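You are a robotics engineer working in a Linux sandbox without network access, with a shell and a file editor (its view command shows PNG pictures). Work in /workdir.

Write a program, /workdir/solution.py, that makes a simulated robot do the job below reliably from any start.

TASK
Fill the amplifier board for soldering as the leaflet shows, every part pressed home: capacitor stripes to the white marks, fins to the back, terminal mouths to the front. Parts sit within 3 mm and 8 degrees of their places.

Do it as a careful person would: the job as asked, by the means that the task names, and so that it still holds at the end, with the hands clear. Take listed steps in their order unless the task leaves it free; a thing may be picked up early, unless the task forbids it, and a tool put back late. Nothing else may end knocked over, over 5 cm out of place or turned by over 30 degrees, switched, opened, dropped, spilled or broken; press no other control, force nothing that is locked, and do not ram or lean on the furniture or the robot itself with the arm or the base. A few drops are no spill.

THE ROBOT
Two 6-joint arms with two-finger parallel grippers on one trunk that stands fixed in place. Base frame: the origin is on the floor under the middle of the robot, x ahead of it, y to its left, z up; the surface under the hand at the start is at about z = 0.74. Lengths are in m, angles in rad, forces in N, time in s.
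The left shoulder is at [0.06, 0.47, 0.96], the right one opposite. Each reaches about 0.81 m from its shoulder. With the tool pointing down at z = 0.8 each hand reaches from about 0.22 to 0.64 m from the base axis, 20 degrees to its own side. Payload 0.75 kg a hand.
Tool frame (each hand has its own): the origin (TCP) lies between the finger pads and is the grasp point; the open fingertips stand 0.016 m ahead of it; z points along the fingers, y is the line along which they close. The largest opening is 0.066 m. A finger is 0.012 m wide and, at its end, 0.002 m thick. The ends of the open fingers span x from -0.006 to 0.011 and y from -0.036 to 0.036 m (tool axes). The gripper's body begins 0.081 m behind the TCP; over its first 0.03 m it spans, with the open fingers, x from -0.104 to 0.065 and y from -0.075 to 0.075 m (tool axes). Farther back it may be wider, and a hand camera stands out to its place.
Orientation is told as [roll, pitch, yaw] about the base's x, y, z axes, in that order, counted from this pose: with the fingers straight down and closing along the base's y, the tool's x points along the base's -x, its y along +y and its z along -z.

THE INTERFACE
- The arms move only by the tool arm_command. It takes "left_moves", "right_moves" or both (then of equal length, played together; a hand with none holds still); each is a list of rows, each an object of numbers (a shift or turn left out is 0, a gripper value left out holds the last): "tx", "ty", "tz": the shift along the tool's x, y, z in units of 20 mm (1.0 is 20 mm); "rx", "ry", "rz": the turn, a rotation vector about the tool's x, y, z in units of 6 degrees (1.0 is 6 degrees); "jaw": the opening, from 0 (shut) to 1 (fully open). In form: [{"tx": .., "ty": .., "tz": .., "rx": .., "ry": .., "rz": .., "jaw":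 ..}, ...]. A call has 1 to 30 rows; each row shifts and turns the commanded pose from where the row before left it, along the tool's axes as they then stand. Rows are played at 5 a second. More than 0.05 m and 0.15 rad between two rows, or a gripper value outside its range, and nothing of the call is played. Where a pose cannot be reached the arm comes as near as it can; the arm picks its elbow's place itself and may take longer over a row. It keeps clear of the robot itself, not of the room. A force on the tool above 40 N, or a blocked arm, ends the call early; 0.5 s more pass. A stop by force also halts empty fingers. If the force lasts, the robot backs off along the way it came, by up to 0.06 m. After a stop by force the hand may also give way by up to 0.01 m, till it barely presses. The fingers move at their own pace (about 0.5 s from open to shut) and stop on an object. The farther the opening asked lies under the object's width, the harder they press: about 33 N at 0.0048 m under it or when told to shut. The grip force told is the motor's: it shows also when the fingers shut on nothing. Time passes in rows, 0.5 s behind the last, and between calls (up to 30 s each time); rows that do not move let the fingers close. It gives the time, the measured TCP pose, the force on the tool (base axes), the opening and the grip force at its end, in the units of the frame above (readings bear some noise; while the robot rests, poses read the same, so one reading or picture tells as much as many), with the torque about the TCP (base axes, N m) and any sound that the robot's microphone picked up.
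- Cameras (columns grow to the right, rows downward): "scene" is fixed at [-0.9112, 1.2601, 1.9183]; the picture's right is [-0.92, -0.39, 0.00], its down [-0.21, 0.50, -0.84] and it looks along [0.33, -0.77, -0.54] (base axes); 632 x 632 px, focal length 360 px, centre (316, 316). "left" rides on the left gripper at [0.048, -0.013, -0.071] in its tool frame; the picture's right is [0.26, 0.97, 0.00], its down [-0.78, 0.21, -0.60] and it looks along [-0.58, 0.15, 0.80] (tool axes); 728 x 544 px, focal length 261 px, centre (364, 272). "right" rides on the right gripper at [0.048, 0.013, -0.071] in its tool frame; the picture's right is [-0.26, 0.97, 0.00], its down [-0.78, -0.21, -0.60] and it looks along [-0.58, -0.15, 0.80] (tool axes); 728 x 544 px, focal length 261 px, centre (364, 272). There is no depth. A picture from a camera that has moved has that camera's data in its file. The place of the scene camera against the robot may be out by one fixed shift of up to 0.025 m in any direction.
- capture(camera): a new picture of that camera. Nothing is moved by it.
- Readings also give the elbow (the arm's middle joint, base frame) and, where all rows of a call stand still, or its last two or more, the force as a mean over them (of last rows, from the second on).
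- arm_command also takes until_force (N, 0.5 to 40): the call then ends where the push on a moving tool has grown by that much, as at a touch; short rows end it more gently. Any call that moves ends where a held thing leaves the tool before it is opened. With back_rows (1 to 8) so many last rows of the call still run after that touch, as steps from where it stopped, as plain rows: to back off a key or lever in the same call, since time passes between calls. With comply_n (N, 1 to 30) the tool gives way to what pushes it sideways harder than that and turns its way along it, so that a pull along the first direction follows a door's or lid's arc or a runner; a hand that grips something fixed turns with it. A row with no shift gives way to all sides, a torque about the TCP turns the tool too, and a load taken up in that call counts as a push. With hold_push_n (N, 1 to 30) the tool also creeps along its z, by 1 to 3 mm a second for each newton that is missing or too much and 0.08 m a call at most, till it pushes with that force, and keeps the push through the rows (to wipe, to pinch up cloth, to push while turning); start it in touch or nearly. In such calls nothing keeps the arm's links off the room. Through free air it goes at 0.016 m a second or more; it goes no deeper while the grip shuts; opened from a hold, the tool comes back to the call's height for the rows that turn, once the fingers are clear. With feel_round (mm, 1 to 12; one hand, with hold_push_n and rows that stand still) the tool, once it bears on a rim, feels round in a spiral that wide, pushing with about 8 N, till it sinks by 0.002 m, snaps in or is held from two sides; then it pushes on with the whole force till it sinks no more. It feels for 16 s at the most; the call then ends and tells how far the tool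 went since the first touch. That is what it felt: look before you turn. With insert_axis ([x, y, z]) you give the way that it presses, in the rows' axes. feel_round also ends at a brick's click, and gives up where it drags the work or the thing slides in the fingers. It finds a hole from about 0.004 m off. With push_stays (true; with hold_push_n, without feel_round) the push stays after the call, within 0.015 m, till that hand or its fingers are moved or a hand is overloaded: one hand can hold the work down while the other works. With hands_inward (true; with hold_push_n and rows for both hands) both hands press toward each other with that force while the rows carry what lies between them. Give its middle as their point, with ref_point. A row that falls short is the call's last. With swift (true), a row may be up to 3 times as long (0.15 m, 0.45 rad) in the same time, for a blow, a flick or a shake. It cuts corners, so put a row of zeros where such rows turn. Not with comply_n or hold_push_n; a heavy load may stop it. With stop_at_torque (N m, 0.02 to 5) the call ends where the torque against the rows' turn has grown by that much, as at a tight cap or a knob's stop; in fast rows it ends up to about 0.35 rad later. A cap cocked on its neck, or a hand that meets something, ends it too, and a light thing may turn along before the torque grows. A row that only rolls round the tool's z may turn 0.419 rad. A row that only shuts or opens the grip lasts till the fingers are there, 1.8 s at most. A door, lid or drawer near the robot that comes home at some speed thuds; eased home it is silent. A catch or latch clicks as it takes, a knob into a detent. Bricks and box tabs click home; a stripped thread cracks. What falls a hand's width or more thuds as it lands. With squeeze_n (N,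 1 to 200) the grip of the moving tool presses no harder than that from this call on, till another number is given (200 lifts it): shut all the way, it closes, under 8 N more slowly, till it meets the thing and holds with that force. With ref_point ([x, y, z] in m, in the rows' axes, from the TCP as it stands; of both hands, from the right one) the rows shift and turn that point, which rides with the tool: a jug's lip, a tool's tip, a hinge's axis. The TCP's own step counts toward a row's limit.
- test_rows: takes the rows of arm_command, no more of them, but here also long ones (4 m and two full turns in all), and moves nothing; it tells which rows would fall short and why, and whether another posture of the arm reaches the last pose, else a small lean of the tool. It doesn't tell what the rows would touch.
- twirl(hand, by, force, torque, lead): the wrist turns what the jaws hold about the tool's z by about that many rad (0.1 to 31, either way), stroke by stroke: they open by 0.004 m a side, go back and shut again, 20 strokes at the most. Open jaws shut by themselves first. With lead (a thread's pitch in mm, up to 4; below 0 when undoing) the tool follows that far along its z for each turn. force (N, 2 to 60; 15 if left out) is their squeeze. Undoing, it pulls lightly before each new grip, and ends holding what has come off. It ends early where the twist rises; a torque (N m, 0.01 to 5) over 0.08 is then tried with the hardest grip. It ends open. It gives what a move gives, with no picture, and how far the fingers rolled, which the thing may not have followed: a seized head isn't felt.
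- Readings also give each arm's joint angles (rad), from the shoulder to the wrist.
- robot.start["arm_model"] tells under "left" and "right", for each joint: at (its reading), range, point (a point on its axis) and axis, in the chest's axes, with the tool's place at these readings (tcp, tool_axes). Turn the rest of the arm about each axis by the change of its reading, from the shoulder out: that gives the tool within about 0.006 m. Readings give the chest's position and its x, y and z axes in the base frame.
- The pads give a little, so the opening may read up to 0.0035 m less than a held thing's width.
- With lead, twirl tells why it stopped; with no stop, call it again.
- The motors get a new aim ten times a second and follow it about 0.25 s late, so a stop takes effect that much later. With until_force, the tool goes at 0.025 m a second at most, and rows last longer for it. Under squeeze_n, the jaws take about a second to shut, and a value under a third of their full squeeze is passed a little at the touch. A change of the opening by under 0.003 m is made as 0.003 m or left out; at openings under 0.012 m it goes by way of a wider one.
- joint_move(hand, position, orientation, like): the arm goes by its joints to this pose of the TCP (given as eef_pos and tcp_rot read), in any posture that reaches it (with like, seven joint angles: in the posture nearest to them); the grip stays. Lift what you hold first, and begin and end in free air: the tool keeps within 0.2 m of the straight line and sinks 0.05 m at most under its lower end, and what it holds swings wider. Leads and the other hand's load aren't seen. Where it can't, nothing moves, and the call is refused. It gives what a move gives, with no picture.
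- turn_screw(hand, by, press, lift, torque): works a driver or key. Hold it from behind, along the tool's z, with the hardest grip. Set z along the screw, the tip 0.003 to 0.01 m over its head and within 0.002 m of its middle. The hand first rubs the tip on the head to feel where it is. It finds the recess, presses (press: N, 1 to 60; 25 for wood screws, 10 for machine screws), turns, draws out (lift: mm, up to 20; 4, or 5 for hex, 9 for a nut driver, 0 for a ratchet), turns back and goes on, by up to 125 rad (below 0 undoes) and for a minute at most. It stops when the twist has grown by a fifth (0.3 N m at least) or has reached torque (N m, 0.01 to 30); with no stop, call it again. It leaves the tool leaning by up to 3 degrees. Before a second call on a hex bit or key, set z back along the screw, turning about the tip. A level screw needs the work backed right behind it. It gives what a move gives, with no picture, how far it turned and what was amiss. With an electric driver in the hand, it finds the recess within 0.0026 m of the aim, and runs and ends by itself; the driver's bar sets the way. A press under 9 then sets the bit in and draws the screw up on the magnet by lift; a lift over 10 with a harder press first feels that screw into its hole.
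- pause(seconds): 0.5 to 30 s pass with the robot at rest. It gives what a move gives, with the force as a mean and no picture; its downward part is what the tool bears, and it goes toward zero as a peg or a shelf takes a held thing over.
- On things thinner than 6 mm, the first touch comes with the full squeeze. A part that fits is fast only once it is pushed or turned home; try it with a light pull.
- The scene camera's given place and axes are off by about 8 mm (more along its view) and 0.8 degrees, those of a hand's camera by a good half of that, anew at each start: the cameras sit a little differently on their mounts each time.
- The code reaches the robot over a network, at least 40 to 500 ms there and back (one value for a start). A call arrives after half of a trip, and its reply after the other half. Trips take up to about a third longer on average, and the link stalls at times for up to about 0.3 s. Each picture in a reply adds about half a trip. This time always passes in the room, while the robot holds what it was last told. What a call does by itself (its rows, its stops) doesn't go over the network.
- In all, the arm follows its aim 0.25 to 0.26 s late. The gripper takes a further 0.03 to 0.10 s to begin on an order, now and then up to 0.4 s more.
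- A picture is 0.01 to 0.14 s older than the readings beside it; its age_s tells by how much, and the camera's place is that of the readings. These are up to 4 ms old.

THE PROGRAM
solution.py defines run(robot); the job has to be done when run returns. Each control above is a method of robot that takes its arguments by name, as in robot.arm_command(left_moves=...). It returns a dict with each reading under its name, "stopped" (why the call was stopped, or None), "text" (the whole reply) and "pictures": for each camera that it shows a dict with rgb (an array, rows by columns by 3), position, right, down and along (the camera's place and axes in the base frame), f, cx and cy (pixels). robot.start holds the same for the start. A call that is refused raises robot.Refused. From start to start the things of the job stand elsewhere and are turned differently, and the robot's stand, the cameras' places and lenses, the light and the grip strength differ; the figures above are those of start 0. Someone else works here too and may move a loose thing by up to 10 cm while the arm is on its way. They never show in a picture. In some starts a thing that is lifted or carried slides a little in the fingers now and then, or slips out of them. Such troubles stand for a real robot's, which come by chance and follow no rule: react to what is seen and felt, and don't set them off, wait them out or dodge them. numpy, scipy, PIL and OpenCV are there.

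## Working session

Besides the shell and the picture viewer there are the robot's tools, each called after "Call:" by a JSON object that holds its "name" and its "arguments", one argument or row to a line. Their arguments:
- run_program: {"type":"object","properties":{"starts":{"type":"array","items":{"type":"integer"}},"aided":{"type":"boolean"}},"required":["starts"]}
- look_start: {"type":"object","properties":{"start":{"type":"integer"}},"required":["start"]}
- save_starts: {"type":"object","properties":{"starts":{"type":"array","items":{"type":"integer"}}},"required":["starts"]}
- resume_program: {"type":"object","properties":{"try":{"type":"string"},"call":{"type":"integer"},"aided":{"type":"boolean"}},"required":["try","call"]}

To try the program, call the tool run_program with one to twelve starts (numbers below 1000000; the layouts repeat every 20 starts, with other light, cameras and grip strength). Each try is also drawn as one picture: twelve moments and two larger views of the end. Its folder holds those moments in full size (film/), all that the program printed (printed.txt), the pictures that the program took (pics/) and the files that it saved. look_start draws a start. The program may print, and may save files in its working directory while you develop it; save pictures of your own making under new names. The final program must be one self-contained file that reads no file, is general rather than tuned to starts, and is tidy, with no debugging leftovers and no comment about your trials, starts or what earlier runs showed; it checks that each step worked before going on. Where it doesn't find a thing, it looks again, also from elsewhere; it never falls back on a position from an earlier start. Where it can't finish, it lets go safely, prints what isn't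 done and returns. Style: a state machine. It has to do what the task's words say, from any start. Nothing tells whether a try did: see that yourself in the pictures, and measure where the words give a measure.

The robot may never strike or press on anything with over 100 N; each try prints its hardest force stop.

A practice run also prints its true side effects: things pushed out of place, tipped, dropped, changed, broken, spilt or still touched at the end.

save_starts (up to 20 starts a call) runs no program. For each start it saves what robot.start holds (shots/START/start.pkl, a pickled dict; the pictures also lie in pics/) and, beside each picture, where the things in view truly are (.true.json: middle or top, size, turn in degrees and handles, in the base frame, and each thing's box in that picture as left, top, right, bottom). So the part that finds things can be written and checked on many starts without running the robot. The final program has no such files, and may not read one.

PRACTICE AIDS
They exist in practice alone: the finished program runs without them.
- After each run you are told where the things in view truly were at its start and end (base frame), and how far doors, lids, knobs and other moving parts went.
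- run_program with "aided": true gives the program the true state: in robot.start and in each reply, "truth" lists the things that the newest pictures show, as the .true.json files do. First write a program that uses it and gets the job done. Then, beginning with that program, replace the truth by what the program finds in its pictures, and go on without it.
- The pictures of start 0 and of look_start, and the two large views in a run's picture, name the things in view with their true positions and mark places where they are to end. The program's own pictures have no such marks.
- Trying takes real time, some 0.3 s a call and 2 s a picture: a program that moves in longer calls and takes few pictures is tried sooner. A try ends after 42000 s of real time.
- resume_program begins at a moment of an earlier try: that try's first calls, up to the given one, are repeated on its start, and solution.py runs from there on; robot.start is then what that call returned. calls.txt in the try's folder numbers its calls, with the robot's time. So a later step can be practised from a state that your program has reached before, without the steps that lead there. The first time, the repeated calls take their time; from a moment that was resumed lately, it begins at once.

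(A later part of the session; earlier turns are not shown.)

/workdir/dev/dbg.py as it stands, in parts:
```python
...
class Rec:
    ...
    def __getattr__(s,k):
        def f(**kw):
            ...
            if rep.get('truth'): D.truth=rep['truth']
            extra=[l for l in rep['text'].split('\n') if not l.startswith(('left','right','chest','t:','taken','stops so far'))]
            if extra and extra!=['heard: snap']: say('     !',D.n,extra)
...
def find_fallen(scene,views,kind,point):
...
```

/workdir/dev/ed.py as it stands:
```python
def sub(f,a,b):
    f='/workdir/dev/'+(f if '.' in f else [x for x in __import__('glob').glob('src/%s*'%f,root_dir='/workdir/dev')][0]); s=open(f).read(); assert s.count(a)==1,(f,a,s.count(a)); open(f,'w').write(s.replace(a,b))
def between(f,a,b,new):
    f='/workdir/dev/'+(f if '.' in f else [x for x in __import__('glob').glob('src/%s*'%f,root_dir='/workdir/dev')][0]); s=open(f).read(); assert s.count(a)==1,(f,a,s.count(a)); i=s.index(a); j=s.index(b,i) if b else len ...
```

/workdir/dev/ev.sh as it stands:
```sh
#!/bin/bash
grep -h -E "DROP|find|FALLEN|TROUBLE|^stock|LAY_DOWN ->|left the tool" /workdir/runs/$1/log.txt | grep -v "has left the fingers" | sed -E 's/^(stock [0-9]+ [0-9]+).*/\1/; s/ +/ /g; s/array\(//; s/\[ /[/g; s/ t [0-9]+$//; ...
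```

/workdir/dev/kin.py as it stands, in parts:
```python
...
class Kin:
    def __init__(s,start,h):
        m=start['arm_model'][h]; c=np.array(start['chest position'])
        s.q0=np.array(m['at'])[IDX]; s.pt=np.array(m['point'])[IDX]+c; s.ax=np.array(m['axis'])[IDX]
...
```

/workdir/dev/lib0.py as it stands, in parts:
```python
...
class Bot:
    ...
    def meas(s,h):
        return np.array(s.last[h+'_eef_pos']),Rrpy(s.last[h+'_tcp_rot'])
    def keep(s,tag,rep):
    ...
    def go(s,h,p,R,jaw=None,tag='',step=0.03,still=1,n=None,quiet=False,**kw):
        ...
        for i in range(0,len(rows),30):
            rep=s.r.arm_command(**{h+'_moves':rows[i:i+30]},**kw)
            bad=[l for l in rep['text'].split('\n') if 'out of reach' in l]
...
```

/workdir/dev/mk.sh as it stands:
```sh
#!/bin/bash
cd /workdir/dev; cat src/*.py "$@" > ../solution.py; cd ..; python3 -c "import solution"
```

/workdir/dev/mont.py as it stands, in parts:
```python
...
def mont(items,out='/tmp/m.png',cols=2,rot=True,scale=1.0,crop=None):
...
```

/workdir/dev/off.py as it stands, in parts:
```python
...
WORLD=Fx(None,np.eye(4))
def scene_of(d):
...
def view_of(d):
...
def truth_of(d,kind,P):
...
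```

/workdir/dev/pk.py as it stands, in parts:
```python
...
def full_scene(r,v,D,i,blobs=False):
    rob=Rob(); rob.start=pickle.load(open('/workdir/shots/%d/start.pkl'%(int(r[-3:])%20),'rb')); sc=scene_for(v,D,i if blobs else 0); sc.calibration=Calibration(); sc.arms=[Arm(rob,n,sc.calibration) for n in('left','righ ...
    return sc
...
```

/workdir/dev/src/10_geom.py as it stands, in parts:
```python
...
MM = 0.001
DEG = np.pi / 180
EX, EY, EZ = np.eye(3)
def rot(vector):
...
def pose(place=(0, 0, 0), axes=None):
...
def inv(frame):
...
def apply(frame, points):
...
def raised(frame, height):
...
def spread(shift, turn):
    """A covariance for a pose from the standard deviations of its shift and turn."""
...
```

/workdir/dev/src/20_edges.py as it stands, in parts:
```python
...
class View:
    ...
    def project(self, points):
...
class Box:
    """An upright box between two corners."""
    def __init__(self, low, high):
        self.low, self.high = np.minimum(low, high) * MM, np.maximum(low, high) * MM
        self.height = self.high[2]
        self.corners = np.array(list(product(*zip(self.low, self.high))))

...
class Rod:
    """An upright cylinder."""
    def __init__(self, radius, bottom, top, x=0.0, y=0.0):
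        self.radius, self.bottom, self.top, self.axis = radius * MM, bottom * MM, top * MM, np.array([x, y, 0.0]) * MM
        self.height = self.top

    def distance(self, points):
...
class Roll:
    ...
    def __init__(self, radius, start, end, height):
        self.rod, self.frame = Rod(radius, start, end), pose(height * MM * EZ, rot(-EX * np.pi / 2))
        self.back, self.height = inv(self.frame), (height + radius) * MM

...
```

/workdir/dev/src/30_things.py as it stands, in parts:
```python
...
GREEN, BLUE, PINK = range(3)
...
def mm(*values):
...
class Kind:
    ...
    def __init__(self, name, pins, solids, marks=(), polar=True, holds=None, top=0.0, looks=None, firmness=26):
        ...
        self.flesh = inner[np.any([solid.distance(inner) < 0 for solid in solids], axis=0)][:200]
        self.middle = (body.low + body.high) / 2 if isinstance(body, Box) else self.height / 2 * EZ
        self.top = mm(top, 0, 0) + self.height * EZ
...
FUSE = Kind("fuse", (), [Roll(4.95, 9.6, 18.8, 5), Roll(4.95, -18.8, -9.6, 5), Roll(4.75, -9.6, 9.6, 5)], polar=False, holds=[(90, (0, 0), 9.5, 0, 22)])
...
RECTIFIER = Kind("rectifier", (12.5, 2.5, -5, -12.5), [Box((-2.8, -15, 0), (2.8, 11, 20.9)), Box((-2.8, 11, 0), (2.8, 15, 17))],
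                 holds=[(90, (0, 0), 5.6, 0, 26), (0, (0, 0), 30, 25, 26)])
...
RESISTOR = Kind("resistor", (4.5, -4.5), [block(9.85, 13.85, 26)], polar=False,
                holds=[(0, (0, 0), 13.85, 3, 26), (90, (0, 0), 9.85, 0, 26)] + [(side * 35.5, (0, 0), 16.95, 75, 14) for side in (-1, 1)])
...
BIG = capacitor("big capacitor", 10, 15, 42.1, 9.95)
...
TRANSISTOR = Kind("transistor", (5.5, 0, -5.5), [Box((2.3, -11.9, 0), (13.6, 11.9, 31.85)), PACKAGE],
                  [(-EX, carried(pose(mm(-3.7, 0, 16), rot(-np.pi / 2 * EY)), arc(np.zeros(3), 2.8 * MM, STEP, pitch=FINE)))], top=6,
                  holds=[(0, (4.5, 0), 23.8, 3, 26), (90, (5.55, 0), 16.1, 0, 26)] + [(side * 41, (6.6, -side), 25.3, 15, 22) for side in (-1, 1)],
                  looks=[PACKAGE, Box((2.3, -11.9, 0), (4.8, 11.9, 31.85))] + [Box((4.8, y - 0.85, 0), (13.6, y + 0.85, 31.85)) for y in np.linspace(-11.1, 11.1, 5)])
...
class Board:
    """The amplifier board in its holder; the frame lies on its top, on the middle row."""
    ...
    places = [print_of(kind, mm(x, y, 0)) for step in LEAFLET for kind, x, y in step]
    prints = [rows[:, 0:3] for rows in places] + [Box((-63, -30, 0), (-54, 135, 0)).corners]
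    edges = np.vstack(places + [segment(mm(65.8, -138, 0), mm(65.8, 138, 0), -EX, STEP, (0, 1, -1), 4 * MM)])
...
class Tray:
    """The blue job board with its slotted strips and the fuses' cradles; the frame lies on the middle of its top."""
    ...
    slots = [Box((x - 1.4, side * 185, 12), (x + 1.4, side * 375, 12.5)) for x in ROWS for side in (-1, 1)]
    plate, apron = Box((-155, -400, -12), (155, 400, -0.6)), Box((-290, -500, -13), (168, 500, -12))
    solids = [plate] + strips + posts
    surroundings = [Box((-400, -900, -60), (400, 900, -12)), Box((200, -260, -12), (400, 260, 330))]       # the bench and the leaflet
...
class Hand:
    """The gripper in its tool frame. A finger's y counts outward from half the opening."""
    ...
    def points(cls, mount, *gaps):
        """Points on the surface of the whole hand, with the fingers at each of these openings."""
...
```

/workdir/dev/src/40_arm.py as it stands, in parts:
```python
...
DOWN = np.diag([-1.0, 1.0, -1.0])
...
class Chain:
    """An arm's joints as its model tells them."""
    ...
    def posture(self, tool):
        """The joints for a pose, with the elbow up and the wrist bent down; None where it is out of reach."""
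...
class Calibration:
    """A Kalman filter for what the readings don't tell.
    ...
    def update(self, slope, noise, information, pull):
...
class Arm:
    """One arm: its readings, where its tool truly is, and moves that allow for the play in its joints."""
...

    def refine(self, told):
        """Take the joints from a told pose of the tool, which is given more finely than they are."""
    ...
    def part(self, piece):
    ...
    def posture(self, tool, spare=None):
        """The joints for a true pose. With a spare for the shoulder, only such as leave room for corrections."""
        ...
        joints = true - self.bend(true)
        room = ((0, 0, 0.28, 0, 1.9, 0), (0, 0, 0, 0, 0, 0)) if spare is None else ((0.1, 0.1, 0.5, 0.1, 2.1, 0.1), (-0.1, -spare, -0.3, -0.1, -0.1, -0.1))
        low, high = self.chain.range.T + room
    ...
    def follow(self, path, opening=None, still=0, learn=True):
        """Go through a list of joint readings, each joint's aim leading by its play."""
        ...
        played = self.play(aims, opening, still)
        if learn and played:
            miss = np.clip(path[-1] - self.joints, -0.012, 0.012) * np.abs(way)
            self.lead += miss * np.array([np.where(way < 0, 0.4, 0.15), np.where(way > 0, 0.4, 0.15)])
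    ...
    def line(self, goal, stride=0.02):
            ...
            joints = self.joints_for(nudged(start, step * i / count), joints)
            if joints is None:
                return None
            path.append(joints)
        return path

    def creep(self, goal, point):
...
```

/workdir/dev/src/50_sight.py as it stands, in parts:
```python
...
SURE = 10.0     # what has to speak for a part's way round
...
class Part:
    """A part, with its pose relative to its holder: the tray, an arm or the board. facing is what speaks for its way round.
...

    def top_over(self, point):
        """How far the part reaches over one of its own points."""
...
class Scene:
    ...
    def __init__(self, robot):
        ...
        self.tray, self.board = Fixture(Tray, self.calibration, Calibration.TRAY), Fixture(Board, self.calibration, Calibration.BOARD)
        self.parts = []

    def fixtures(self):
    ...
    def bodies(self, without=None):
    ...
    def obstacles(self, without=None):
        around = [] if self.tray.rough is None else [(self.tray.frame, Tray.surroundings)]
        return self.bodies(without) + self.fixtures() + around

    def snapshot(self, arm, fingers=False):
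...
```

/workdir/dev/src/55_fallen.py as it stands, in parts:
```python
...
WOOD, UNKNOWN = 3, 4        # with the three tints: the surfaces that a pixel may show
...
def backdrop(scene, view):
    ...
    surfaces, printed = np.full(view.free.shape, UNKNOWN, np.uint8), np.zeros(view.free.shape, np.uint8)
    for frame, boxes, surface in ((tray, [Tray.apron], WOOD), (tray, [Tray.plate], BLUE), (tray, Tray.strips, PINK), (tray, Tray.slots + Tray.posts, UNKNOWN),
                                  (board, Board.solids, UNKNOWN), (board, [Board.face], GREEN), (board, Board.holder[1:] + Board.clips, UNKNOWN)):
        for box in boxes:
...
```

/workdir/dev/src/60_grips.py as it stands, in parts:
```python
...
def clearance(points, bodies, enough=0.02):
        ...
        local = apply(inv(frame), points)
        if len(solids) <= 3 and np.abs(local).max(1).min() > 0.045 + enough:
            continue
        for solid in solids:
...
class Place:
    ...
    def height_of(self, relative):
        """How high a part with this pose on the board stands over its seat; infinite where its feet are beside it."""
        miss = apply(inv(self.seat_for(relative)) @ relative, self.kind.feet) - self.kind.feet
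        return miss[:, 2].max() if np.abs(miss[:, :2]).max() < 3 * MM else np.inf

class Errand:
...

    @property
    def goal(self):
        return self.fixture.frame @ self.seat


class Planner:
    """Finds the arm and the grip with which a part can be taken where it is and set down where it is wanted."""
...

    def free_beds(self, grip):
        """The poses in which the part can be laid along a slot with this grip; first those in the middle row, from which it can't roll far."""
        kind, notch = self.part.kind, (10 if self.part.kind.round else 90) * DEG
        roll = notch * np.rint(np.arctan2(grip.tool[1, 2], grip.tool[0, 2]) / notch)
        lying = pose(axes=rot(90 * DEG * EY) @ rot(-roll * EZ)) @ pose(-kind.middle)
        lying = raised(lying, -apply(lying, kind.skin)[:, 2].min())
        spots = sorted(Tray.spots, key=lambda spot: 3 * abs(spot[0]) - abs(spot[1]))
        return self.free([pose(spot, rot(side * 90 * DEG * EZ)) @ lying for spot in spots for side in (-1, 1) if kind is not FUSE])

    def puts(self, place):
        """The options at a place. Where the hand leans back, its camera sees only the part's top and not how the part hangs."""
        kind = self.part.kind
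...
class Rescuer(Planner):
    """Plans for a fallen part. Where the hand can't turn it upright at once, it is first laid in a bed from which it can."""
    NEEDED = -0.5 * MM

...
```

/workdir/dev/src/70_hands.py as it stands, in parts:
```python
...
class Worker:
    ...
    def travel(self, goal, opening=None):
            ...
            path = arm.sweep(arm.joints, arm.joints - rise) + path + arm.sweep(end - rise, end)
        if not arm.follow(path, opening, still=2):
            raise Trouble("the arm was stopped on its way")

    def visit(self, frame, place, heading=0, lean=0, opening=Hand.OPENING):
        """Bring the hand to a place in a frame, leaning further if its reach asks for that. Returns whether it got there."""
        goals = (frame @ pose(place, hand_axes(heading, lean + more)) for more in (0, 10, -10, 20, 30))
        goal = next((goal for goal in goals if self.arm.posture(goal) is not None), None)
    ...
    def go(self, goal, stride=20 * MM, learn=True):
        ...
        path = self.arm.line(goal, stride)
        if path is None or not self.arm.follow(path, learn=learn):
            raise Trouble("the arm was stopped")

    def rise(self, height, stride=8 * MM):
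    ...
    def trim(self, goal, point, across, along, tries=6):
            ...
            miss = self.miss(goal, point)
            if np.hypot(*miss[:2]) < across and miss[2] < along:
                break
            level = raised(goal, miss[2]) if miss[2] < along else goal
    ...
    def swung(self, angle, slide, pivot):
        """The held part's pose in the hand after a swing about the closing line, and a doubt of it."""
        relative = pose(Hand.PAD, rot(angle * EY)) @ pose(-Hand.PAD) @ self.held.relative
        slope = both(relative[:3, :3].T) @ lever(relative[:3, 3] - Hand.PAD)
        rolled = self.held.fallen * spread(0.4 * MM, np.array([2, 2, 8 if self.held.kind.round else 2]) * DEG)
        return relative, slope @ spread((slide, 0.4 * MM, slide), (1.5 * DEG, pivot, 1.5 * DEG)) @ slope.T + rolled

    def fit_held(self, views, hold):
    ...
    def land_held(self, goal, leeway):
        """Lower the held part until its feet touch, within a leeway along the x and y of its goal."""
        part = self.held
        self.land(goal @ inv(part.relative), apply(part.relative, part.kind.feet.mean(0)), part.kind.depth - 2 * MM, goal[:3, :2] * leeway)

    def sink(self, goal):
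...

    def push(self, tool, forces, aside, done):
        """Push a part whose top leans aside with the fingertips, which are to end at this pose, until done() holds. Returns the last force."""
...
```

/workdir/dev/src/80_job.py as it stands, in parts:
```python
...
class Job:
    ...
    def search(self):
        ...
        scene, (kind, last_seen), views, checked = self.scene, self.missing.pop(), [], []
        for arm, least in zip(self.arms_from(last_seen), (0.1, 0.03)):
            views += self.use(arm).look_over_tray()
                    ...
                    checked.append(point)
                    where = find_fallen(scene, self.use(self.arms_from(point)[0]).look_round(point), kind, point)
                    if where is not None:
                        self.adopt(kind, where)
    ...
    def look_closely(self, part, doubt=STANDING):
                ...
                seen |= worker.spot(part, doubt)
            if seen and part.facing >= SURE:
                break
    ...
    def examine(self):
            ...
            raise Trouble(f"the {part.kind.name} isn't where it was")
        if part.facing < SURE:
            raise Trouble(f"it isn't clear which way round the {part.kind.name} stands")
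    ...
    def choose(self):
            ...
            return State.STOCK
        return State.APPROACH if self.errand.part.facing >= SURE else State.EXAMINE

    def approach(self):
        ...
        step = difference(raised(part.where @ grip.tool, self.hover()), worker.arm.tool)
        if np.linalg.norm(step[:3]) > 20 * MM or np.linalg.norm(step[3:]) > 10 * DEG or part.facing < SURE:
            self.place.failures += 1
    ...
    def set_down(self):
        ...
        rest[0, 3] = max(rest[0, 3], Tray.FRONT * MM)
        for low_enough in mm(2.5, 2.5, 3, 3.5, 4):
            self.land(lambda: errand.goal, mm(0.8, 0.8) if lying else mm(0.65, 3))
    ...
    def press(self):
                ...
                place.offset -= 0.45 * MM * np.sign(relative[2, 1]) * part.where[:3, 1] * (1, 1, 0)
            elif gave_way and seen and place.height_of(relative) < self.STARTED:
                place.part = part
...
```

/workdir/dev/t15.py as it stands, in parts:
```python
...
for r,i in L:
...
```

```bash
cd /workdir/dev && cat > q.py <<'EOF'
from off import *
import glob,collections
np.set_printoptions(precision=2,suppress=True,linewidth=200)
V,C=loadx('028_start227')
for n in (1124,1125,1126):
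    k,kw,rep=C[n-1]; print(n,{a:b for a,b in rep.items() if not a.startswith(('right','chest','left_f','left_m','left_el','left_tcp'))}, [np.array(list(r.values())) for r in kw['left_moves'][:2]])
K=collections.Counter()
for r in sorted(glob.glob('/workdir/runs/02[4-8]_*/x.pkl')):
    V,C=pickle.load(open(r,'rb'))
    for k,kw,rep in C: K.update(a[:70] for a in rep if not a.startswith(('right_','chest','left_')))
print(K)
EOF
./py q.py
```

```text
1124 {'stopped': None, 't': 2006.0, 'left_eef_pos': [0.5257, -0.0369, 0.8097], 'left_joint angles': [0.81, 1.218, 0.0, 0.415, 0.07, 1.059, -0.063], "left joints allow a turn about the tool's z of": [2.967, -3.142]} [array([0.]), array([0.])]
1125 {'stopped': None, 't': 2007.5, 'left_eef_pos': [0.534, -0.0297, 0.8318], 'left_joint angles': [0.791, 1.25, 0.0, 0.274, 0.077, 1.176, -0.065], "left joints allow a turn about the tool's z of": [2.967, -3.142]} [array([-0.87,  0.67, -1.1 , -0.03, -0.36, -0.18]), array([-0.98, -0.07, -1.32, -0.01, -0.44,  0.03])]
1126 {'stopped': None, 't': 2012.1, 'left_eef_pos': [0.581, 0.3813, 0.8067], 'left_joint angles': [0.047, 0.641, 0.0, 1.564, 0.518, 0.707, -1.068], "left joints allow a turn about the tool's z of": [1.92, -4.014]} [array([ 1.08,  0.58,  0.81,  0.03,  0.71, -0.15]), array([-0.5 , -0.04, -0.71, -0.01, -0.24,  0.02])]
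Counter({'stopped': 52084, 't': 40589, "left joints allow a turn about the tool's z of": 23086, "right joints allow a turn about the tool's z of": 17503, 'taken': 11495, 'stops so far': 6851, 'heard': 564, 'left hand out of reach, approached as far as the arm can': 9, 'stopped in row 3 (left hand)': 9, 'stopped in row 4 (right hand)': 6, 'stopped in row 3 (right hand)': 5, 'stopped in row 5 (left hand)': 4, 'stopped in row 1 (left hand)': 4, 'stopped in row 4 (left hand)': 3, 'right hand out of reach, approached as far as the arm can': 2, 'stopped in row 2 (left hand)': 2, 'stopped in row 1 (right hand)': 2, 'stopped in row 7 (left hand)': 1, 'stopped in row 6 (left hand)': 1})
```

```bash
cd /workdir/dev && cat > q.py <<'EOF'
from off import *
import glob
np.set_printoptions(precision=3,suppress=True,linewidth=200)
def told(rep,h): return pose(rep[h+'_eef_pos'],Rotation.from_euler('xyz',rep[h+'_tcp_rot']).as_matrix()@DOWN)
for f in sorted(glob.glob('/workdir/runs/02[4-8]_*/x.pkl')):
    V,C=pickle.load(open(f,'rb')); r=int(f.split('start')[1].split('/')[0]); S=pickle.load(open('/workdir/shots/%d/start.pkl'%(r%20),'rb'))
    for h in('left','right'):
        if not any(h+' hand out' in a for c in C for a in c[2]): continue
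        ch=Chain(S['arm_model'][h],np.array(S['chest position'])); T=told(S,h); top=0
        for n,(k,kw,rep) in enumerate(C,1):
            if k!='arm_command' or h+'_moves' not in kw: continue
            msg=[b for a,b in rep.items() if 'reach' in a]; Q=[]
            for row in kw[h+'_moves']:
                T=T@pose(np.array([row.get(a,0) for a in('tx','ty','tz')])*.02,rot(np.array([row.get(a,0) for a in('rx','ry','rz')])*6*DEG)); Q.append(ch.posture(T))
            if msg: i=int(msg[0].split()[1]); print(f[14:26],n,Q[i-1],'prev',Q[i-2][1:5] if i>1 and Q[i-2] is not None else '','top ok %.3f'%top,msg[0].split(':')[1].replace('(1 is at the shoulder)',''))
            else: top=max([top]+[q[1] if q is not None else 9 for q in Q])
            if rep['stopped'] or msg: T=told(rep,h)
EOF
./py q.py
```

```text
024_start15/ 1046 [ 0.86   1.128  0.351 -0.061  1.673  0.527] prev [ 1.068  0.466 -0.065  1.618] top ok 1.142  the arm is stretched; short by 0.011 m and 0.0 rad)
024_start16/ 97 [ 0.826  1.185  0.269 -0.052  1.734 -0.737] prev [ 1.16   0.344 -0.045  1.684] top ok 1.166  joint 2 at its end ; short by 0.008 m and 0.0 rad)
026_start201 901 [-0.421  0.25   1.704  0.04   0.575  0.573] prev  top ok 9.000  joint 2 at its end ; short by 0.013 m and 0.017 rad)
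026_start205 1100 None prev  top ok 9.000  the arm is stretched; short by 0.01 m and 0.0 rad)
027_start210 135 [ 1.194  0.552  2.007 -1.469  0.456  2.082] prev [ 0.574  1.935 -1.318  0.519] top ok 1.150  the arm would meet the robot's body; short by 0.011 m and 0.105 rad)
028_start225 1701 [ 0.35   1.001  0.926 -0.094  1.837  3.124] prev [ 1.027  0.889 -0.134  1.87 ] top ok 9.000  joint 6 at its end ; short by 0.002 m and 0.052 rad)
028_start226 1106 [0.913 0.361 2.205 3.1   0.119 3.141] prev [0.289 2.205 3.091 0.113] top ok 1.104  joint 4, 6 at its end ; short by 0.033 m and 0.07 rad)
028_start226 1109 [ 0.92   0.295  2.066 -0.152  0.03   0.117] prev [ 0.313  2.07  -0.297  0.009] top ok 1.104  joint 4, 6 at its end ; short by 0.004 m and 0.0 rad)
028_start227 657 None prev  top ok 9.000  joint 2 at its end ; short by 0.031 m and 0.035 rad)
028_start227 1121 [ 0.769  1.32   0.326  0.056  1.074 -0.054] prev  top ok 9.000  joint 2 at its end ; short by 0.005 m and 0.017 rad)
028_start227 1123 [ 0.793  1.262  0.282  0.058  1.177 -0.055] prev [1.209 0.313 0.059 1.148] top ok 9.000  joint 2 at its end ; short by 0.009 m and 0.017 rad)
```

```bash
cd /workdir/dev && ./py lg2.py 028_start225 '^coil' 'RECOVER ->x| ?find' | cut -c1-170 | sed -n 8,40p;  cat > q.py <<'EOF'
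from off import *
np.set_printoptions(precision=2,suppress=True,linewidth=200)
V,C=loadx('028_start225')
for n in range(583,594):
    k,kw,rep=C[n-1]
    if 'left_moves' in kw: print(n,len(kw['left_moves']),rep['left_eef_pos'],np.array(rep['left_joint angles']),rep['left_ft_force'],rep['left_finger_gap'],[np.array(list(r.values())) for r in kw['left_moves'][:1]])
EOF
./py q.py
```

```text
 rel116 0.44 [0.1 -1.1 -0.7][-1. 0.2 0.] T 580,-103 y-89 t2 z785
coil [-43. -47.] [0.1 350.] left hd -50 ln 39 h 13 -> board call 536 t 1165
 app117 0.68 [0.3 -0.4 -0.5][0.1 0.6 0.] T 566,350 y-90 t0 z758
 gra118 0.67 [-0.3 -0. -0.1][1.1 0. -0.8] T 565,349 y-89 t2 z801
 car119 0.63 [-0. -0. 0.][-0.3 -0.1 -0.2] T 533,-45 y-88 t0 z824
 ins120 0.65 [-0. -0. 0.1][-0.1 0. -0.] T 538,-40 y-88 t0 z801
 land [0. -0.8 6.8] calls 20 0.9/1.0/1.5/1.1/0.8
 inse 5:1.6,-0.3,6.6(10) 5:1.6,-0.4,6.4(12) 5:1.2,-0.2,6.2(11) 10:0.7,-0.3,6.1(17) 14:-1.4,0.1,3.0(20) 18:-4.3,0.2,-6.7(19)
 pre121 0.59 [-4.2 0.2 0.3][-0.9 -12.6 0.7] T 534,-40 y-90 t13 z786
 TROUBLE INSERT the arm was stopped call 584
 RECOVER -> CARRY 586 home 5
 ! 587 ['stopped in row 5 (left hand): the arm was blocked; the commanded pose is now the measured one']
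 TROUBLE CARRY the arm was stopped on its way call 587
 RECOVER -> CARRY 589 home 5
 ! 590 ['stopped in row 5 (left hand): the arm was blocked; the commanded pose is now the measured one']
 TROUBLE CARRY the arm was stopped on its way call 590
 RECOVER -> CARRY 592 home 5
 car122 0.74 [-3.8 0.1 3.1][0.1 -16.2 -0.] T 493,328 y14 t74 z799
 TROUBLE CARRY the coil is held so that the hand has no room at its seat call 594
 RECOVER -> CARRY 596 home 5
 car123 0.69 [0.1 0. 0.1][-0. -0.1 -0.1] T 492,331 y-101 t2 z804
 set124 0.69 [0. 0. -0.][-0.1 0. 0.] T 491,329 y-102 t2 z779
 land [0.5 0. 5.4] calls 22 1.6/1.2/1.3/0.5
 sink [1.4 -0.6 2.]
 rel125 0.18 [0. 0. 0.][0. 0. 0.] T 488,335 y-112 t27 z757
 rel126 0.16 [0. 0. 0.][0. 0. 0.] T 488,335 y-112 t27 z757
 rel127 0.25 [0. 0. 0.][0. 0. 0.] T 488,335 y-112 t27 z757
 rel128 0.21 [0. 0. 0.][0. 0. 0.] T 488,335 y-112 t27 z757
 TROUBLE RELEASE the coil isn't seen where it was left call 633
 RECOVER -> CHOOSE 636 home 5
 SEARCH -> CHOOSE 763 home 5
 v197 0.75/0.09 mv 0.8 [-0.2 -0.3 -0.7]
 v204 0.79/0.19 mv 0.4 [0.3 -0.3 -0.1]
583 2 [0.5214, -0.0441, 0.8099] [ 0.85  1.    0.    0.93 -0.08  0.53 -0.05] [-8.7, 8.5, 7.0] 0.0163 [array([-1.22,  0.16, -0.75, -0.05, -0.56,  0.  ])]
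585 2 [0.5214, -0.0442, 0.8099] [ 0.85  1.    0.    0.93 -0.08  0.53 -0.05] [-7.4, 8.0, 6.4] 0.0163 [array([0.])]
586 8 [0.5145, -0.0387, 0.8115] [ 0.85  1.    0.    0.9  -0.07  0.64 -0.06] [14.1, -16.9, -13.9] 0.0163 [array([-1.21,  0.21, -1.01, -0.07, -0.29, -0.01])]
587 30 [0.5145, -0.0387, 0.8116] [ 0.85  1.    0.    0.9  -0.07  0.64 -0.06] [2.9, -2.7, -3.7] 0.0163 [array([ 1.06, -0.17,  0.96,  0.05,  0.39,  0.01])]
588 2 [0.5146, -0.0387, 0.8116] [ 0.85  1.    0.    0.9  -0.07  0.64 -0.06] [1.6, -2.6, -2.1] 0.0164 [array([0.])]
589 7 [0.506, -0.0325, 0.8124] [ 0.86  1.    0.    0.87 -0.07  0.75 -0.04] [13.3, -16.4, -16.6] 0.0163 [array([-1.03,  0.22, -1.04, -0.06, -0.35, -0.08])]
590 30 [0.5061, -0.0325, 0.8124] [ 0.86  1.    0.    0.87 -0.07  0.74 -0.04] [2.5, -2.6, -3.1] 0.0163 [array([ 0.97, -0.13,  0.93,  0.02,  0.37, -0.03])]
591 2 [0.5061, -0.0325, 0.8124] [ 0.86  1.    0.    0.87 -0.07  0.75 -0.04] [0.9, -1.0, -1.8] 0.0163 [array([0.])]
592 7 [0.5016, -0.0314, 0.8445] [ 0.86  0.96  0.    0.83 -0.07  0.86 -0.03] [2.3, -2.5, -3.9] 0.0164 [array([-0.94,  0.2 , -1.09, -0.04, -0.35, -0.05])]
593 30 [0.4781, 0.3308, 0.813] [-0.08  0.73  0.    1.74  1.14  1.27  0.69] [-0.6, 0.8, 1.2] 0.0164 [array([-0.14,  0.02, -0.24, -0.  , -0.08, -0.02])]
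```

```bash
cd /workdir/dev && ./ev.sh 028_start225 | head -12; cat > q.py <<'EOF'
from off import *
import glob
np.set_printoptions(precision=1,suppress=True,linewidth=200)
for r,h,ns in((224,'left',range(966,991)),(225,'right',range(207,232))):
  V,C=loadx('028_start%d'%r); out=[]
  for n in ns:
    k,kw,rep=C[n-1]
    if h+'_moves' in kw: out.append('%d z%.1f F%d'%(len(kw[h+'_moves']),rep[h+'_eef_pos'][2]*1e3,rep[h+'_ft_force'][2]))
  print(' | '.join(out))
F=[]
for f in sorted(glob.glob('/workdir/runs/02[4-8]_*/x.pkl')):
    V,C=pickle.load(open(f,'rb'))
    for v in V:
        if v['tag'] in('APPROACH','INSERT','SET_DOWN','CARRY'):
            n=v['n']
            while 'left_eef_pos' not in C[n-1][2] and 'right_eef_pos' not in C[n-1][2]: n-=1
            for m in (n,v['n']+1):
                if m<=len(C) and v['hand']+'_ft_force' in C[m-1][2]: F.append(C[m-1][2][v['hand']+'_ft_force'][2])
print(len(F),np.percentile(F,[.1,1,50,99,99.9,100]))
EOF
./py q.py; ./py t15.py "[('028_start224',v) for v in (179,180,181)]+[('028_start225',v) for v in (63,64,65)]" "half=110,s=1.4" | tail -3
```

```text
stock 20 59
 DROP terminal [-45 -135 77]
 find terminal [-40 -175 8.] v54-59 ([-36, -173, 6.3]), 92, '0.56') ([0.525, -0.174], -91, 90, 0.752)
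terminal [-46 -173] right FALLEN h-1 l16 s0 / h-90 l18 s0 bed -> [-75 -220] 200
 T GRASP the fingers don't get down to the terminal 214
terminal [-45 -173] right FALLEN h179 l-15 s1 / h90 l-18 s-0 bed -> [-75 -220] 217
terminal [-46 -171] right FALLEN h178 l-35 s-1 / h90 l-36 s-0 bed -> [-75 -220] 220
 T GRASP the arm was stopped 231
terminal [-46 -171] right FALLEN h-1 l29 s1 / h-90 l30 s0 bed -> [-75 -220] 234
terminal [-44 -170] right FALLEN h178 l-15 s0 / h90 l-18 s-0 bed -> [-75 -220] 237
terminal [-44 -169] right FALLEN h178 l-17 s1 / h90 l-18 s-0 bed -> [-75 -220] 240
 T GRASP the fingers don't get down to the terminal 254
1 z809.2 F0 | 1 z797.2 F1 | 1 z796.9 F1 | 1 z795.5 F0 | 4 z774.0 F0 | 1 z770.4 F3 | 1 z770.4 F4 | 1 z770.3 F4 | 1 z770.4 F3 | 1 z770.4 F4 | 1 z770.1 F6 | 1 z770.2 F4 | 2 z770.2 F2 | 1 z769.4 F7 | 8 z827.7 F-1 | 13 z812.6 F1 | 1 z803.9 F6 | 1 z803.7 F6 | 1 z803.8 F7 | 1 z803.9 F4 | 1 z804.0 F7 | 1 z804.0 F10 | 5 z803.8 F5
1 z794.3 F0 | 4 z779.6 F13 | 1 z779.3 F17 | 1 z779.3 F18 | 1 z779.3 F22 | 1 z779.2 F24 | 1 z779.3 F27 | 1 z779.2 F30 | 2 z779.4 F29 | 1 z779.4 F31 | 8 z825.2 F-1 | 30 z789.7 F1 | 1 z789.7 F1 | 13 z793.7 F1 | 1 z780.3 F1 | 1 z773.5 F6 | 1 z773.8 F15 | 1 z773.7 F17 | 1 z773.8 F16 | 1 z773.9 F18 | 2 z773.5 F24 | 1 z773.6 F27 | 1 z773.8 F4
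6516 [-9.  -3.2  0.8  4.2 19.2 28. ]
```

View /tmp/m.png

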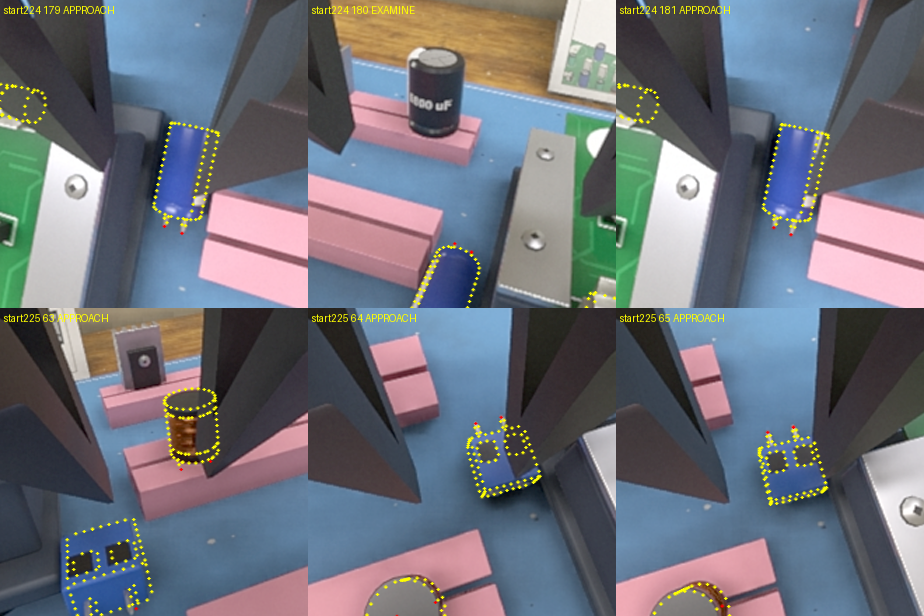

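```bash
cd /workdir/dev && sed -n '/^class Roll/,/def distance/p' src/20_edges.py && cat > e1.py <<'EOF'
from ed import *
# 1 clearance
sub('20','''        self.height = self.high[2]
''','''        self.height, self.reach = self.high[2], np.abs([self.low, self.high]).max()
''')
sub('20','''        self.height = self.top
''','''        self.height, self.reach = self.top, max(self.radius + np.abs(self.axis).max(), self.top, -self.bottom)
''')
sub('20','''self.back, self.height = inv(self.frame), (height + radius) * MM''','''self.back, self.height, self.reach = inv(self.frame), (height + radius) * MM, max(height + radius, end, -start) * MM''')
sub('60','''        if len(solids) <= 3 and np.abs(local).max(1).min() > 0.045 + enough:
''','''        if np.abs(local).max(1).min() > max(solid.reach for solid in solids) + enough:
''')
# 2 joints
between('40','''        room = ((0, 0, 0.28''','''    @property
    def tool(self)''','''        return joints if self.allows(joints, spare) and (spare is None or true[2] > 0.6) else None

    def allows(self, joints, spare=None):
        """Whether the joints keep off their ends, and the elbow and the wrist are bent."""
        room = ((0, 0, 0.4, 0.05, 2.03, 0.05), (0, 0, 0, -0.05, 0, -0.05))
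        if spare is not None:
            room = ((0.1, 0.1, 0.5, 0.15, 2.1, 0.15), (-0.1, -spare, -0.3, -0.15, -0.1, -0.15))
        low, high = self.chain.range.T + room
        return (joints > low).all() and (joints < high).all()

''')
sub('40','''            if joints is None:
                return None
            path.append(joints)
        return path
''','''            if joints is None:
                return None
            path.append(joints)
        return path if self.allows(joints) else None
''')
sub('40','''        if learn and played:
''','''        if learn and played and not self.touches():
''')
sub('40','''    def refine(self, told):''','''    def touches(self):
        return self.force[2] > 8

    def refine(self, told):''')
sub('70','''        if not arm.follow(path, opening, still=2):
            raise Trouble("the arm was stopped on its way")
''','''        if not arm.follow(path, opening, still=2):
            raise Trouble("the arm was stopped on its way")
        if np.linalg.norm(self.miss(goal, Hand.PAD)) > 15 * MM and not arm.touches():       # the robot's aim has parted from the one kept here
            arm.aim = arm.aim + arm.joints - end
            self.go(goal)
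''')
sub('70','''        if path is None or not self.arm.follow(path, learn=learn):
            raise Trouble("the arm was stopped")
''','''        if path is None:
            raise Trouble("a pose is out of reach")
        if not self.arm.follow(path, learn=learn):
            raise Trouble("the arm was stopped")
''')
sub('70','''            if np.hypot(*miss[:2]) < across and miss[2] < along:
                break''','''            if np.hypot(*miss[:2]) < across and miss[2] < along or self.arm.touches():
                break''')
# 3 roll, pull
sub('70','''        rolled = self.held.fallen * spread(0.4 * MM, np.array([2, 2, 8 if self.held.kind.round else 2]) * DEG)
        return relative, slope @ spread((slide, 0.4 * MM, slide), (1.5 * DEG, pivot, 1.5 * DEG)) @ slope.T + rolled
''','''        doubt = slope @ spread((slide, 0.4 * MM, slide), (1.5 * DEG, pivot, 1.5 * DEG)) @ slope.T + part.fallen * spread(0.4 * MM, 2 * DEG)
        may_have_rolled = part.kind.round and (part.fallen or self.strained)
        return relative, doubt + may_have_rolled * spread(0, 8 * DEG * EZ)
''')
sub('70','''        relative = pose(Hand.PAD, rot(angle * EY)) @ pose(-Hand.PAD) @ self.held.relative
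''','''        part = self.held
        relative = pose(Hand.PAD, rot(angle * EY)) @ pose(-Hand.PAD) @ part.relative
''')
sub('70','''    def push(self, tool, forces''','''    def sticks(self):
        """Whether the held part withstands a light pull."""
        start = self.arm.tool
        self.rise(10 * MM, 3 * MM)
        stuck = self.miss(start, Hand.PAD)[2] < 2.5 * MM
        if stuck:
            self.ease()
        return stuck

    def push(self, tool, forces''')
sub('80','''            elif gave_way and seen and place.height_of(relative) < self.STARTED:''','''            elif gave_way and (seen and place.height_of(relative) < self.STARTED or worker.sticks()):''')
sub('60','''infinite where its feet are beside it."""''','''infinite where its feet are beside it or it leans far."""''')
sub('60','''if np.abs(miss[:, :2]).max() < 3 * MM else np.inf''','''if np.abs(miss[:, :2]).max() < 3 * MM and relative[2, 2] > np.cos(16 * DEG) else np.inf''')
# 4
sub('80','''in mm(2.5, 2.5, 3, 3.5, 4):''','''in mm(2.5, 2.5, 3, 3.5, 4) * (2 if lying or part.kind is FUSE else 1):''')
# 8
sub('50','''    def top_over(self, point):''','''    @property
    def in_doubt(self):
        """Whether it has to be examined which way round it stands."""
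        return self.facing < SURE and not self.fallen

    def top_over(self, point):''')
sub('80','if seen and part.facing >= SURE:','if seen and not part.in_doubt:')
sub('80','        if part.facing < SURE:','        if part.in_doubt:')
sub('80','return State.APPROACH if self.errand.part.facing >= SURE else State.EXAMINE','return State.EXAMINE if self.errand.part.in_doubt else State.APPROACH')
sub('80','10 * DEG or part.facing < SURE:','10 * DEG or part.in_doubt:')
sub('dbg.py',"if not l.startswith(('left','right',","if 'out of reach' in l or not l.startswith(('left','right',")
EOF
./py e1.py; ./mk.sh; cat > pr.py <<'EOF'
from off import *
class Rob: pass
def full(r,i):
    V,C=loadx(r); rob=Rob(); rob.start=pickle.load(open('/workdir/shots/%d/start.pkl'%(int(r[-3:])%20),'rb')); sc=scene_of(V[i]); sc.calibration=Calibration(); sc.arms=[Arm(rob,n,sc.calibration) for n in('left','right')]
    return sc,V
def wd(T): R=T[:3,:3]; return 'h%.0f l%.0f s%.0f'%(np.degrees(np.arctan2(-R[0,1],R[1,1])),np.degrees(np.arcsin(-R[2,0])),np.degrees(np.arcsin(R[2,1])))
if __name__=='__main__':
    sc,V=full('028_start220',80); F=find_fallen(sc,[view_of(V[i]) for i in range(75,81)],RECTIFIER,apply(sc.tray.frame,mm(-30,240,8)))
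    p=Part(RECTIFIER,WORLD,F,SURE,True); sc.parts.append(p); pl=Rescuer(sc,p); T=sc.tray.frame
    takes=pl.options(fallen_grips(p.kind,F[2,:3]),[F]); print(len(takes),[(round(c),wd(F@g.tool),g.width) for c,a,g,_ in takes[:3]])
    c,arm,g,_=takes[0]
    for b in pl.free_beds(g):
        c=pl.cost(arm,g,T@b)
        if c<np.inf: print((b[:3,3]*1e3).astype(int),round(c),[bool(pl.righting(T@b,x)) for x in(45,60,80,200)])
EOF
./py pr.py
```

```text
class Roll:
    """A cylinder that lies along y at some height."""

    def __init__(self, radius, start, end, height):
        self.rod, self.frame = Rod(radius, start, end), pose(height * MM * EZ, rot(-EX * np.pi / 2))
        self.back, self.height = inv(self.frame), (height + radius) * MM

    def distance(self, points):
111 [(22, 'h-180 l-7 s-0', 0.03), (22, 'h-180 l-13 s-0', 0.03), (25, 'h0 l7 s0', 0.03)]
```

```bash
cd /workdir/dev && cat > e1.py <<'EOF'
from ed import *
sub('30','''self.middle = (body.low + body.high) / 2 if isinstance(body, Box) else self.height / 2 * EZ''','''self.middle = (rim.min(0) + rim.max(0)) / 2''')
between('60','    def free_beds(self, grip):','    def puts(self, place):','''    def free_beds(self, grip):
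        """The poses in which the part can be laid on a strip with this grip, first those in the middle row. A slot keeps a round part from rolling."""
        kind = self.part.kind
        notch, headings = (10 * DEG, (-90, 90)) if kind.round else (90 * DEG, (-90, 90, 0, 180))
        roll = notch * np.rint(np.arctan2(grip.tool[1, 2], grip.tool[0, 2]) / notch)
        lying = pose(axes=rot(90 * DEG * EY) @ rot(-roll * EZ)) @ pose(-kind.middle)
        lying = raised(lying, -apply(lying, kind.skin)[:, 2].min())
        spots = [] if kind is FUSE else sorted(Tray.spots, key=lambda spot: 3 * abs(spot[0]) - abs(spot[1]))
        return self.free([pose(spot, rot(heading * DEG * EZ)) @ lying for spot in spots for heading in headings])

''')
sub('60','NEEDED = -0.5 * MM','NEEDED = 0.1 * MM')
sub('30','''    plate, apron = Box((-155, -400, -12), (155, 400, -0.6)), Box((-290, -500, -13), (168, 500, -12))
''','''    blocks = [Box((x - 11, y + side * 11, 0), (x + 11, y + side * 19, 11.5)) for x, y in CRADLES for side in (-1, 1)]
    plate, face = Box((-155, -400, -12), (155, 400, -0.6)), Box((-154, -399, 0), (154, 399, 0))
    apron = Box((-290, -500, -13), (168, 500, -12))
''')
sub('55','''((tray, [Tray.apron], WOOD), (tray, [Tray.plate], BLUE), (tray, Tray.strips, PINK), (tray, Tray.slots + Tray.posts, UNKNOWN),
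                                  (board, Board.solids, UNKNOWN), (board''','''((tray, [Tray.apron], WOOD), (tray, [Tray.plate], UNKNOWN), (tray, [Tray.face], BLUE), (tray, Tray.strips, PINK),
                                  (tray, Tray.slots + Tray.blocks, UNKNOWN), (board, Board.solids, UNKNOWN),
                                  (board''')
EOF
./py e1.py; ./mk.sh; ./py pr.py | head -5; cat > s2.py <<'EOF'
from off import *
import re,solution
from multiprocessing import Pool
def sweeps():
    for s in range(220,228):
        r='028_start%d'%s; V,C=loadx(r); i=0; n=0
        while i<len(V):
            if V[i]['tag']=='SEARCH' and V[i-1]['tag']!='SEARCH' and n<4: n+=1; yield r,i
            i+=1
def scores(sc,views):
    grid = lattice((-285, 175, 5), (-480, 481, 5), (-7, 60, 5)); points, found = apply(sc.tray.frame, grid.reshape(-1, 3)), []
    score = ndimage.gaussian_filter(np.maximum(filled(sc, views, points), 0).reshape(grid.shape[:3]) ** 3, 1.0).ravel()
    while score.max() > .01 and len(found) < 3:
        found.append((score.max(),points[score.argmax()])); score[np.linalg.norm(points - found[-1][1], axis=1) < 40 * MM] = 0
    return found
def one(c):
    r,i=c; V,C=loadx(r); sc=scene_of(V[i+9]); views=[view_of(v) for v in V[i:i+10]]
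    return '%s %d '%(r[-3:],i)+' '.join('%.2f(%d,%d,%d)'%(s,*apply(inv(sc.tray.frame),p)*1e3) for s,p in scores(sc,views))
if __name__=='__main__':
    for l in Pool(2).map(one,list(sweeps()),1): print(l)
EOF
./py s2.py
```

```text
99 [(22, 'h-180 l-12 s-0', 0.03), (22, 'h-180 l-6 s-0', 0.03), (25, 'h0 l6 s0', 0.03)]
[-75 365  15] 20 [True, True, True, True]
[-75 344  15] 20 [True, True, True, True]
[-75 340  15] 20 [True, True, True, True]
[-75 319  15] 20 [True, True, True, True]
220 64 0.32(-30,240,8) 0.05(-14,295,2) 0.04(59,280,2)
220 149 0.14(-74,209,33) 0.05(-149,139,2) 0.05(-149,184,3)
220 211 0.39(40,-350,13) 0.03(-149,-225,8) 0.03(-149,-139,3)
220 250 0.32(-125,-125,8) 0.03(-150,-255,7) 0.03(-90,-240,3)
221 95 0.26(39,-299,8) 0.04(25,-109,58) 0.04(125,-324,23)
221 134 0.28(-44,-265,8) 0.05(25,-109,57) 0.04(120,-320,27)
221 169 0.29(0,214,38) 0.06(140,380,8) 0.05(100,385,18)
221 206 0.35(-120,110,13) 0.06(104,385,18) 0.06(139,334,8)
222 73 0.22(-120,130,8) 0.04(-155,130,28) 0.03(104,390,8)
222 97 0.04(-150,125,3) 0.03(-150,210,8) 0.03(-130,390,7)
222 157 0.16(-144,85,8) 0.03(-139,390,8) 0.03(-149,194,8)
222 215 0.23(4,-290,23) 0.03(-150,0,3) 0.02(-150,-74,3)
223 77 0.32(-4,-169,8) 0.06(25,-105,58) 0.03(85,0,58)
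223 128 0.32(-49,-229,13) 0.06(25,-104,58) 0.03(-59,-80,48)
223 161 0.30(-124,-150,7) 0.07(25,-104,57) 0.03(140,-124,7)
223 226 0.06(140,374,8) 0.04(94,390,8) 0.04(-30,120,58)
224 85 0.28(-34,219,8) 0.05(140,380,8) 0.04(5,384,18)
224 162 0.34(-20,175,8) 0.07(-40,170,43) 0.04(125,350,23)
224 207 0.18(-194,-55,-7) 0.12(-199,-35,27) 0.05(-219,-5,57)
225 43 0.33(-40,-175,8) 0.03(125,-345,23) 0.02(144,-105,3)
225 68 0.31(-39,-170,8) 0.04(65,-184,8) 0.03(-149,-219,8)
225 129 0.20(-60,4,18) 0.19(-25,169,8) 0.16(-74,335,28)
225 205 0.23(-59,5,18) 0.21(-24,175,8) 0.18(60,15,48)
226 70 0.32(-45,330,8) 0.04(-150,144,3) 0.03(139,359,8)
226 140 0.27(-29,289,8) 0.04(5,384,17) 0.04(-149,140,3)
226 191 0.06(5,70,48) 0.04(-149,135,3) 0.04(89,390,8)
226 242 0.07(14,54,47) 0.03(34,-104,43) 0.03(119,44,27)
227 28 0.04(-159,195,58) 0.04(90,390,8) 0.03(-149,250,13)
227 110 0.03(140,-255,8) 0.03(130,-200,18) 0.03(-160,-205,53)
227 165 0.05(-90,260,3) 0.03(-150,139,3) 0.03(89,390,8)
227 219 0.03(140,-249,8) 0.03(125,-320,23) 0.03(-150,-240,8)
```

```bash
cd /workdir/dev && cat > q.py <<'EOF'
from off import *
for r,k,P,rg in((223,RESISTOR,(.46,-.16,.76),range(160,178)),(222,TRANSISTOR,(.68,-.24,.76),range(431,450)),(226,BIG,(.6,.27,.77),range(351,407))):
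    V,C=loadx('028_start%d'%r); last=None; out=[]
    for i in rg:
        t=truth_of(V[i],k,np.array(P))
        if t and np.linalg.norm(np.subtract(t['centre'],P))<.1 and (last is None or np.abs(np.subtract(t['centre'],last)).max()>.0025): last=t['centre']; out.append('%d:%d,%d'%(i,last[0]*1e3,last[1]*1e3))
    print(r,*out)
EOF
./py q.py
```

```text
223 162:445,-151 175:505,-179
222 431:677,-213 442:689,-280
226 351:600,258 367:599,267 385:599,279
```

```bash
cd /workdir/dev && cat > q.py <<'EOF'
from off import *
ims=[]
for r,P,L in((227,(.511,.093,.797),(34,35,36)),(222,(.516,.088,.797),(103,104,105))):
    V,C=loadx('028_start%d'%r)
    for i in L:
        d=V[i]; sc=scene_of(d); v=view_of(d); Q=apply(d['tray'],np.array(P)-(.565,0,.752)); s,half=2.0,40
        u,w=v.project(Q)[0]; M=np.array([[-s,0,s*u+half*s],[0,-s,s*w+half*s]]); n=int(2*half*s)
        m=cv2.warpAffine((strangeness(sc,v)*127+128).astype(np.uint8),M,(n,n),flags=0)
        ims+=[('%d'%i,zoom(d,P=Q,half=half,s=s,ov=False)),('',np.dstack([m]*3))]
mont(ims,cols=6,rot=False)
EOF
./py q.py
```

```text
(no output)
```

View /tmp/m.png

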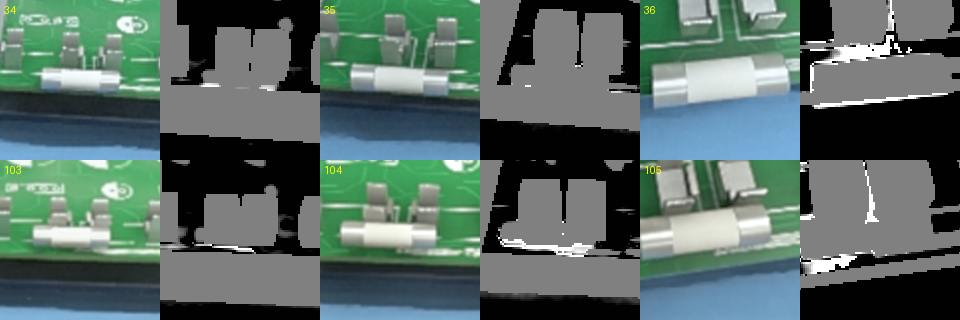

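```bash
cd /workdir/dev && cat > e1.py <<'EOF'
from ed import *
sub('30',''' + [Box((-63, -30, 0), (-54, 135, 0)).corners]''','')
sub('50','''        self.parts = []
''','''        self.parts, self.strays = [], []       # strays are points at which something unknown lies
''')
sub('50','''        return self.bodies(without) + self.fixtures() + around
''','''        return self.bodies(without) + self.fixtures() + around + [(pose(point), [Rod(25, -10, 20)]) for point in self.strays]
''')
between('80','''                    where = find_fallen(scene, self.use''','''                    if where is not None''','''                    scene.strays = [point]
                    round_views = self.use(self.arms_from(point)[0]).look_round(point)
                    scene.strays = []
                    where = find_fallen(scene, round_views, kind, point)
''')
sub('80','(0.1, 0.03)','(0.1, 0.045)')
EOF
./py e1.py; ./mk.sh; ./py s2.py | grep -E "^(222|227|221|226)"
```

```text
multiprocessing.pool.RemoteTraceback: 
"""
Traceback (most recent call last):
  File "/workdir/dev/s2.py", line 18, in one
    return '%s %d '%(r[-3:],i)+' '.join('%.2f(%d,%d,%d)'%(s,*apply(inv(sc.tray.frame),p)*1e3) for s,p in scores(sc,views))
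                                                                                                         ~~~~~~^^^^^^^^^^
  File "/workdir/dev/s2.py", line 12, in scores
    score = ndimage.gaussian_filter(np.maximum(filled(sc, views, points), 0).reshape(grid.shape[:3]) ** 3, 1.0).ravel()
                                               ~~~~~~^^^^^^^^^^^^^^^^^^^
  File "/workdir/dev/src/55_fallen.py", line 60, in filled
    for frame, solids in scene.obstacles():
                         ~~~~~~~~~~~~~~~^^
  File "/workdir/dev/src/50_sight.py", line 112, in obstacles
    return self.bodies(without) + self.fixtures() + around + [(pose(point), [Rod(25, -10, 20)]) for point in self.strays]
                                                                                                             ^^^^^^^^^^^
AttributeError: 'Scene' object has no attribute 'strays'. Did you mean: 'tray'?
"""

The above exception was the direct cause of the following exception:

Traceback (most recent call last):
  File "/workdir/dev/s2.py", line 20, in <module>
    for l in Pool(2).map(one,list(sweeps()),1): print(l)
             ~~~~~~~~~~~^^^^^^^^^^^^^^^^^^^^^^
AttributeError: 'Scene' object has no attribute 'strays'
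```

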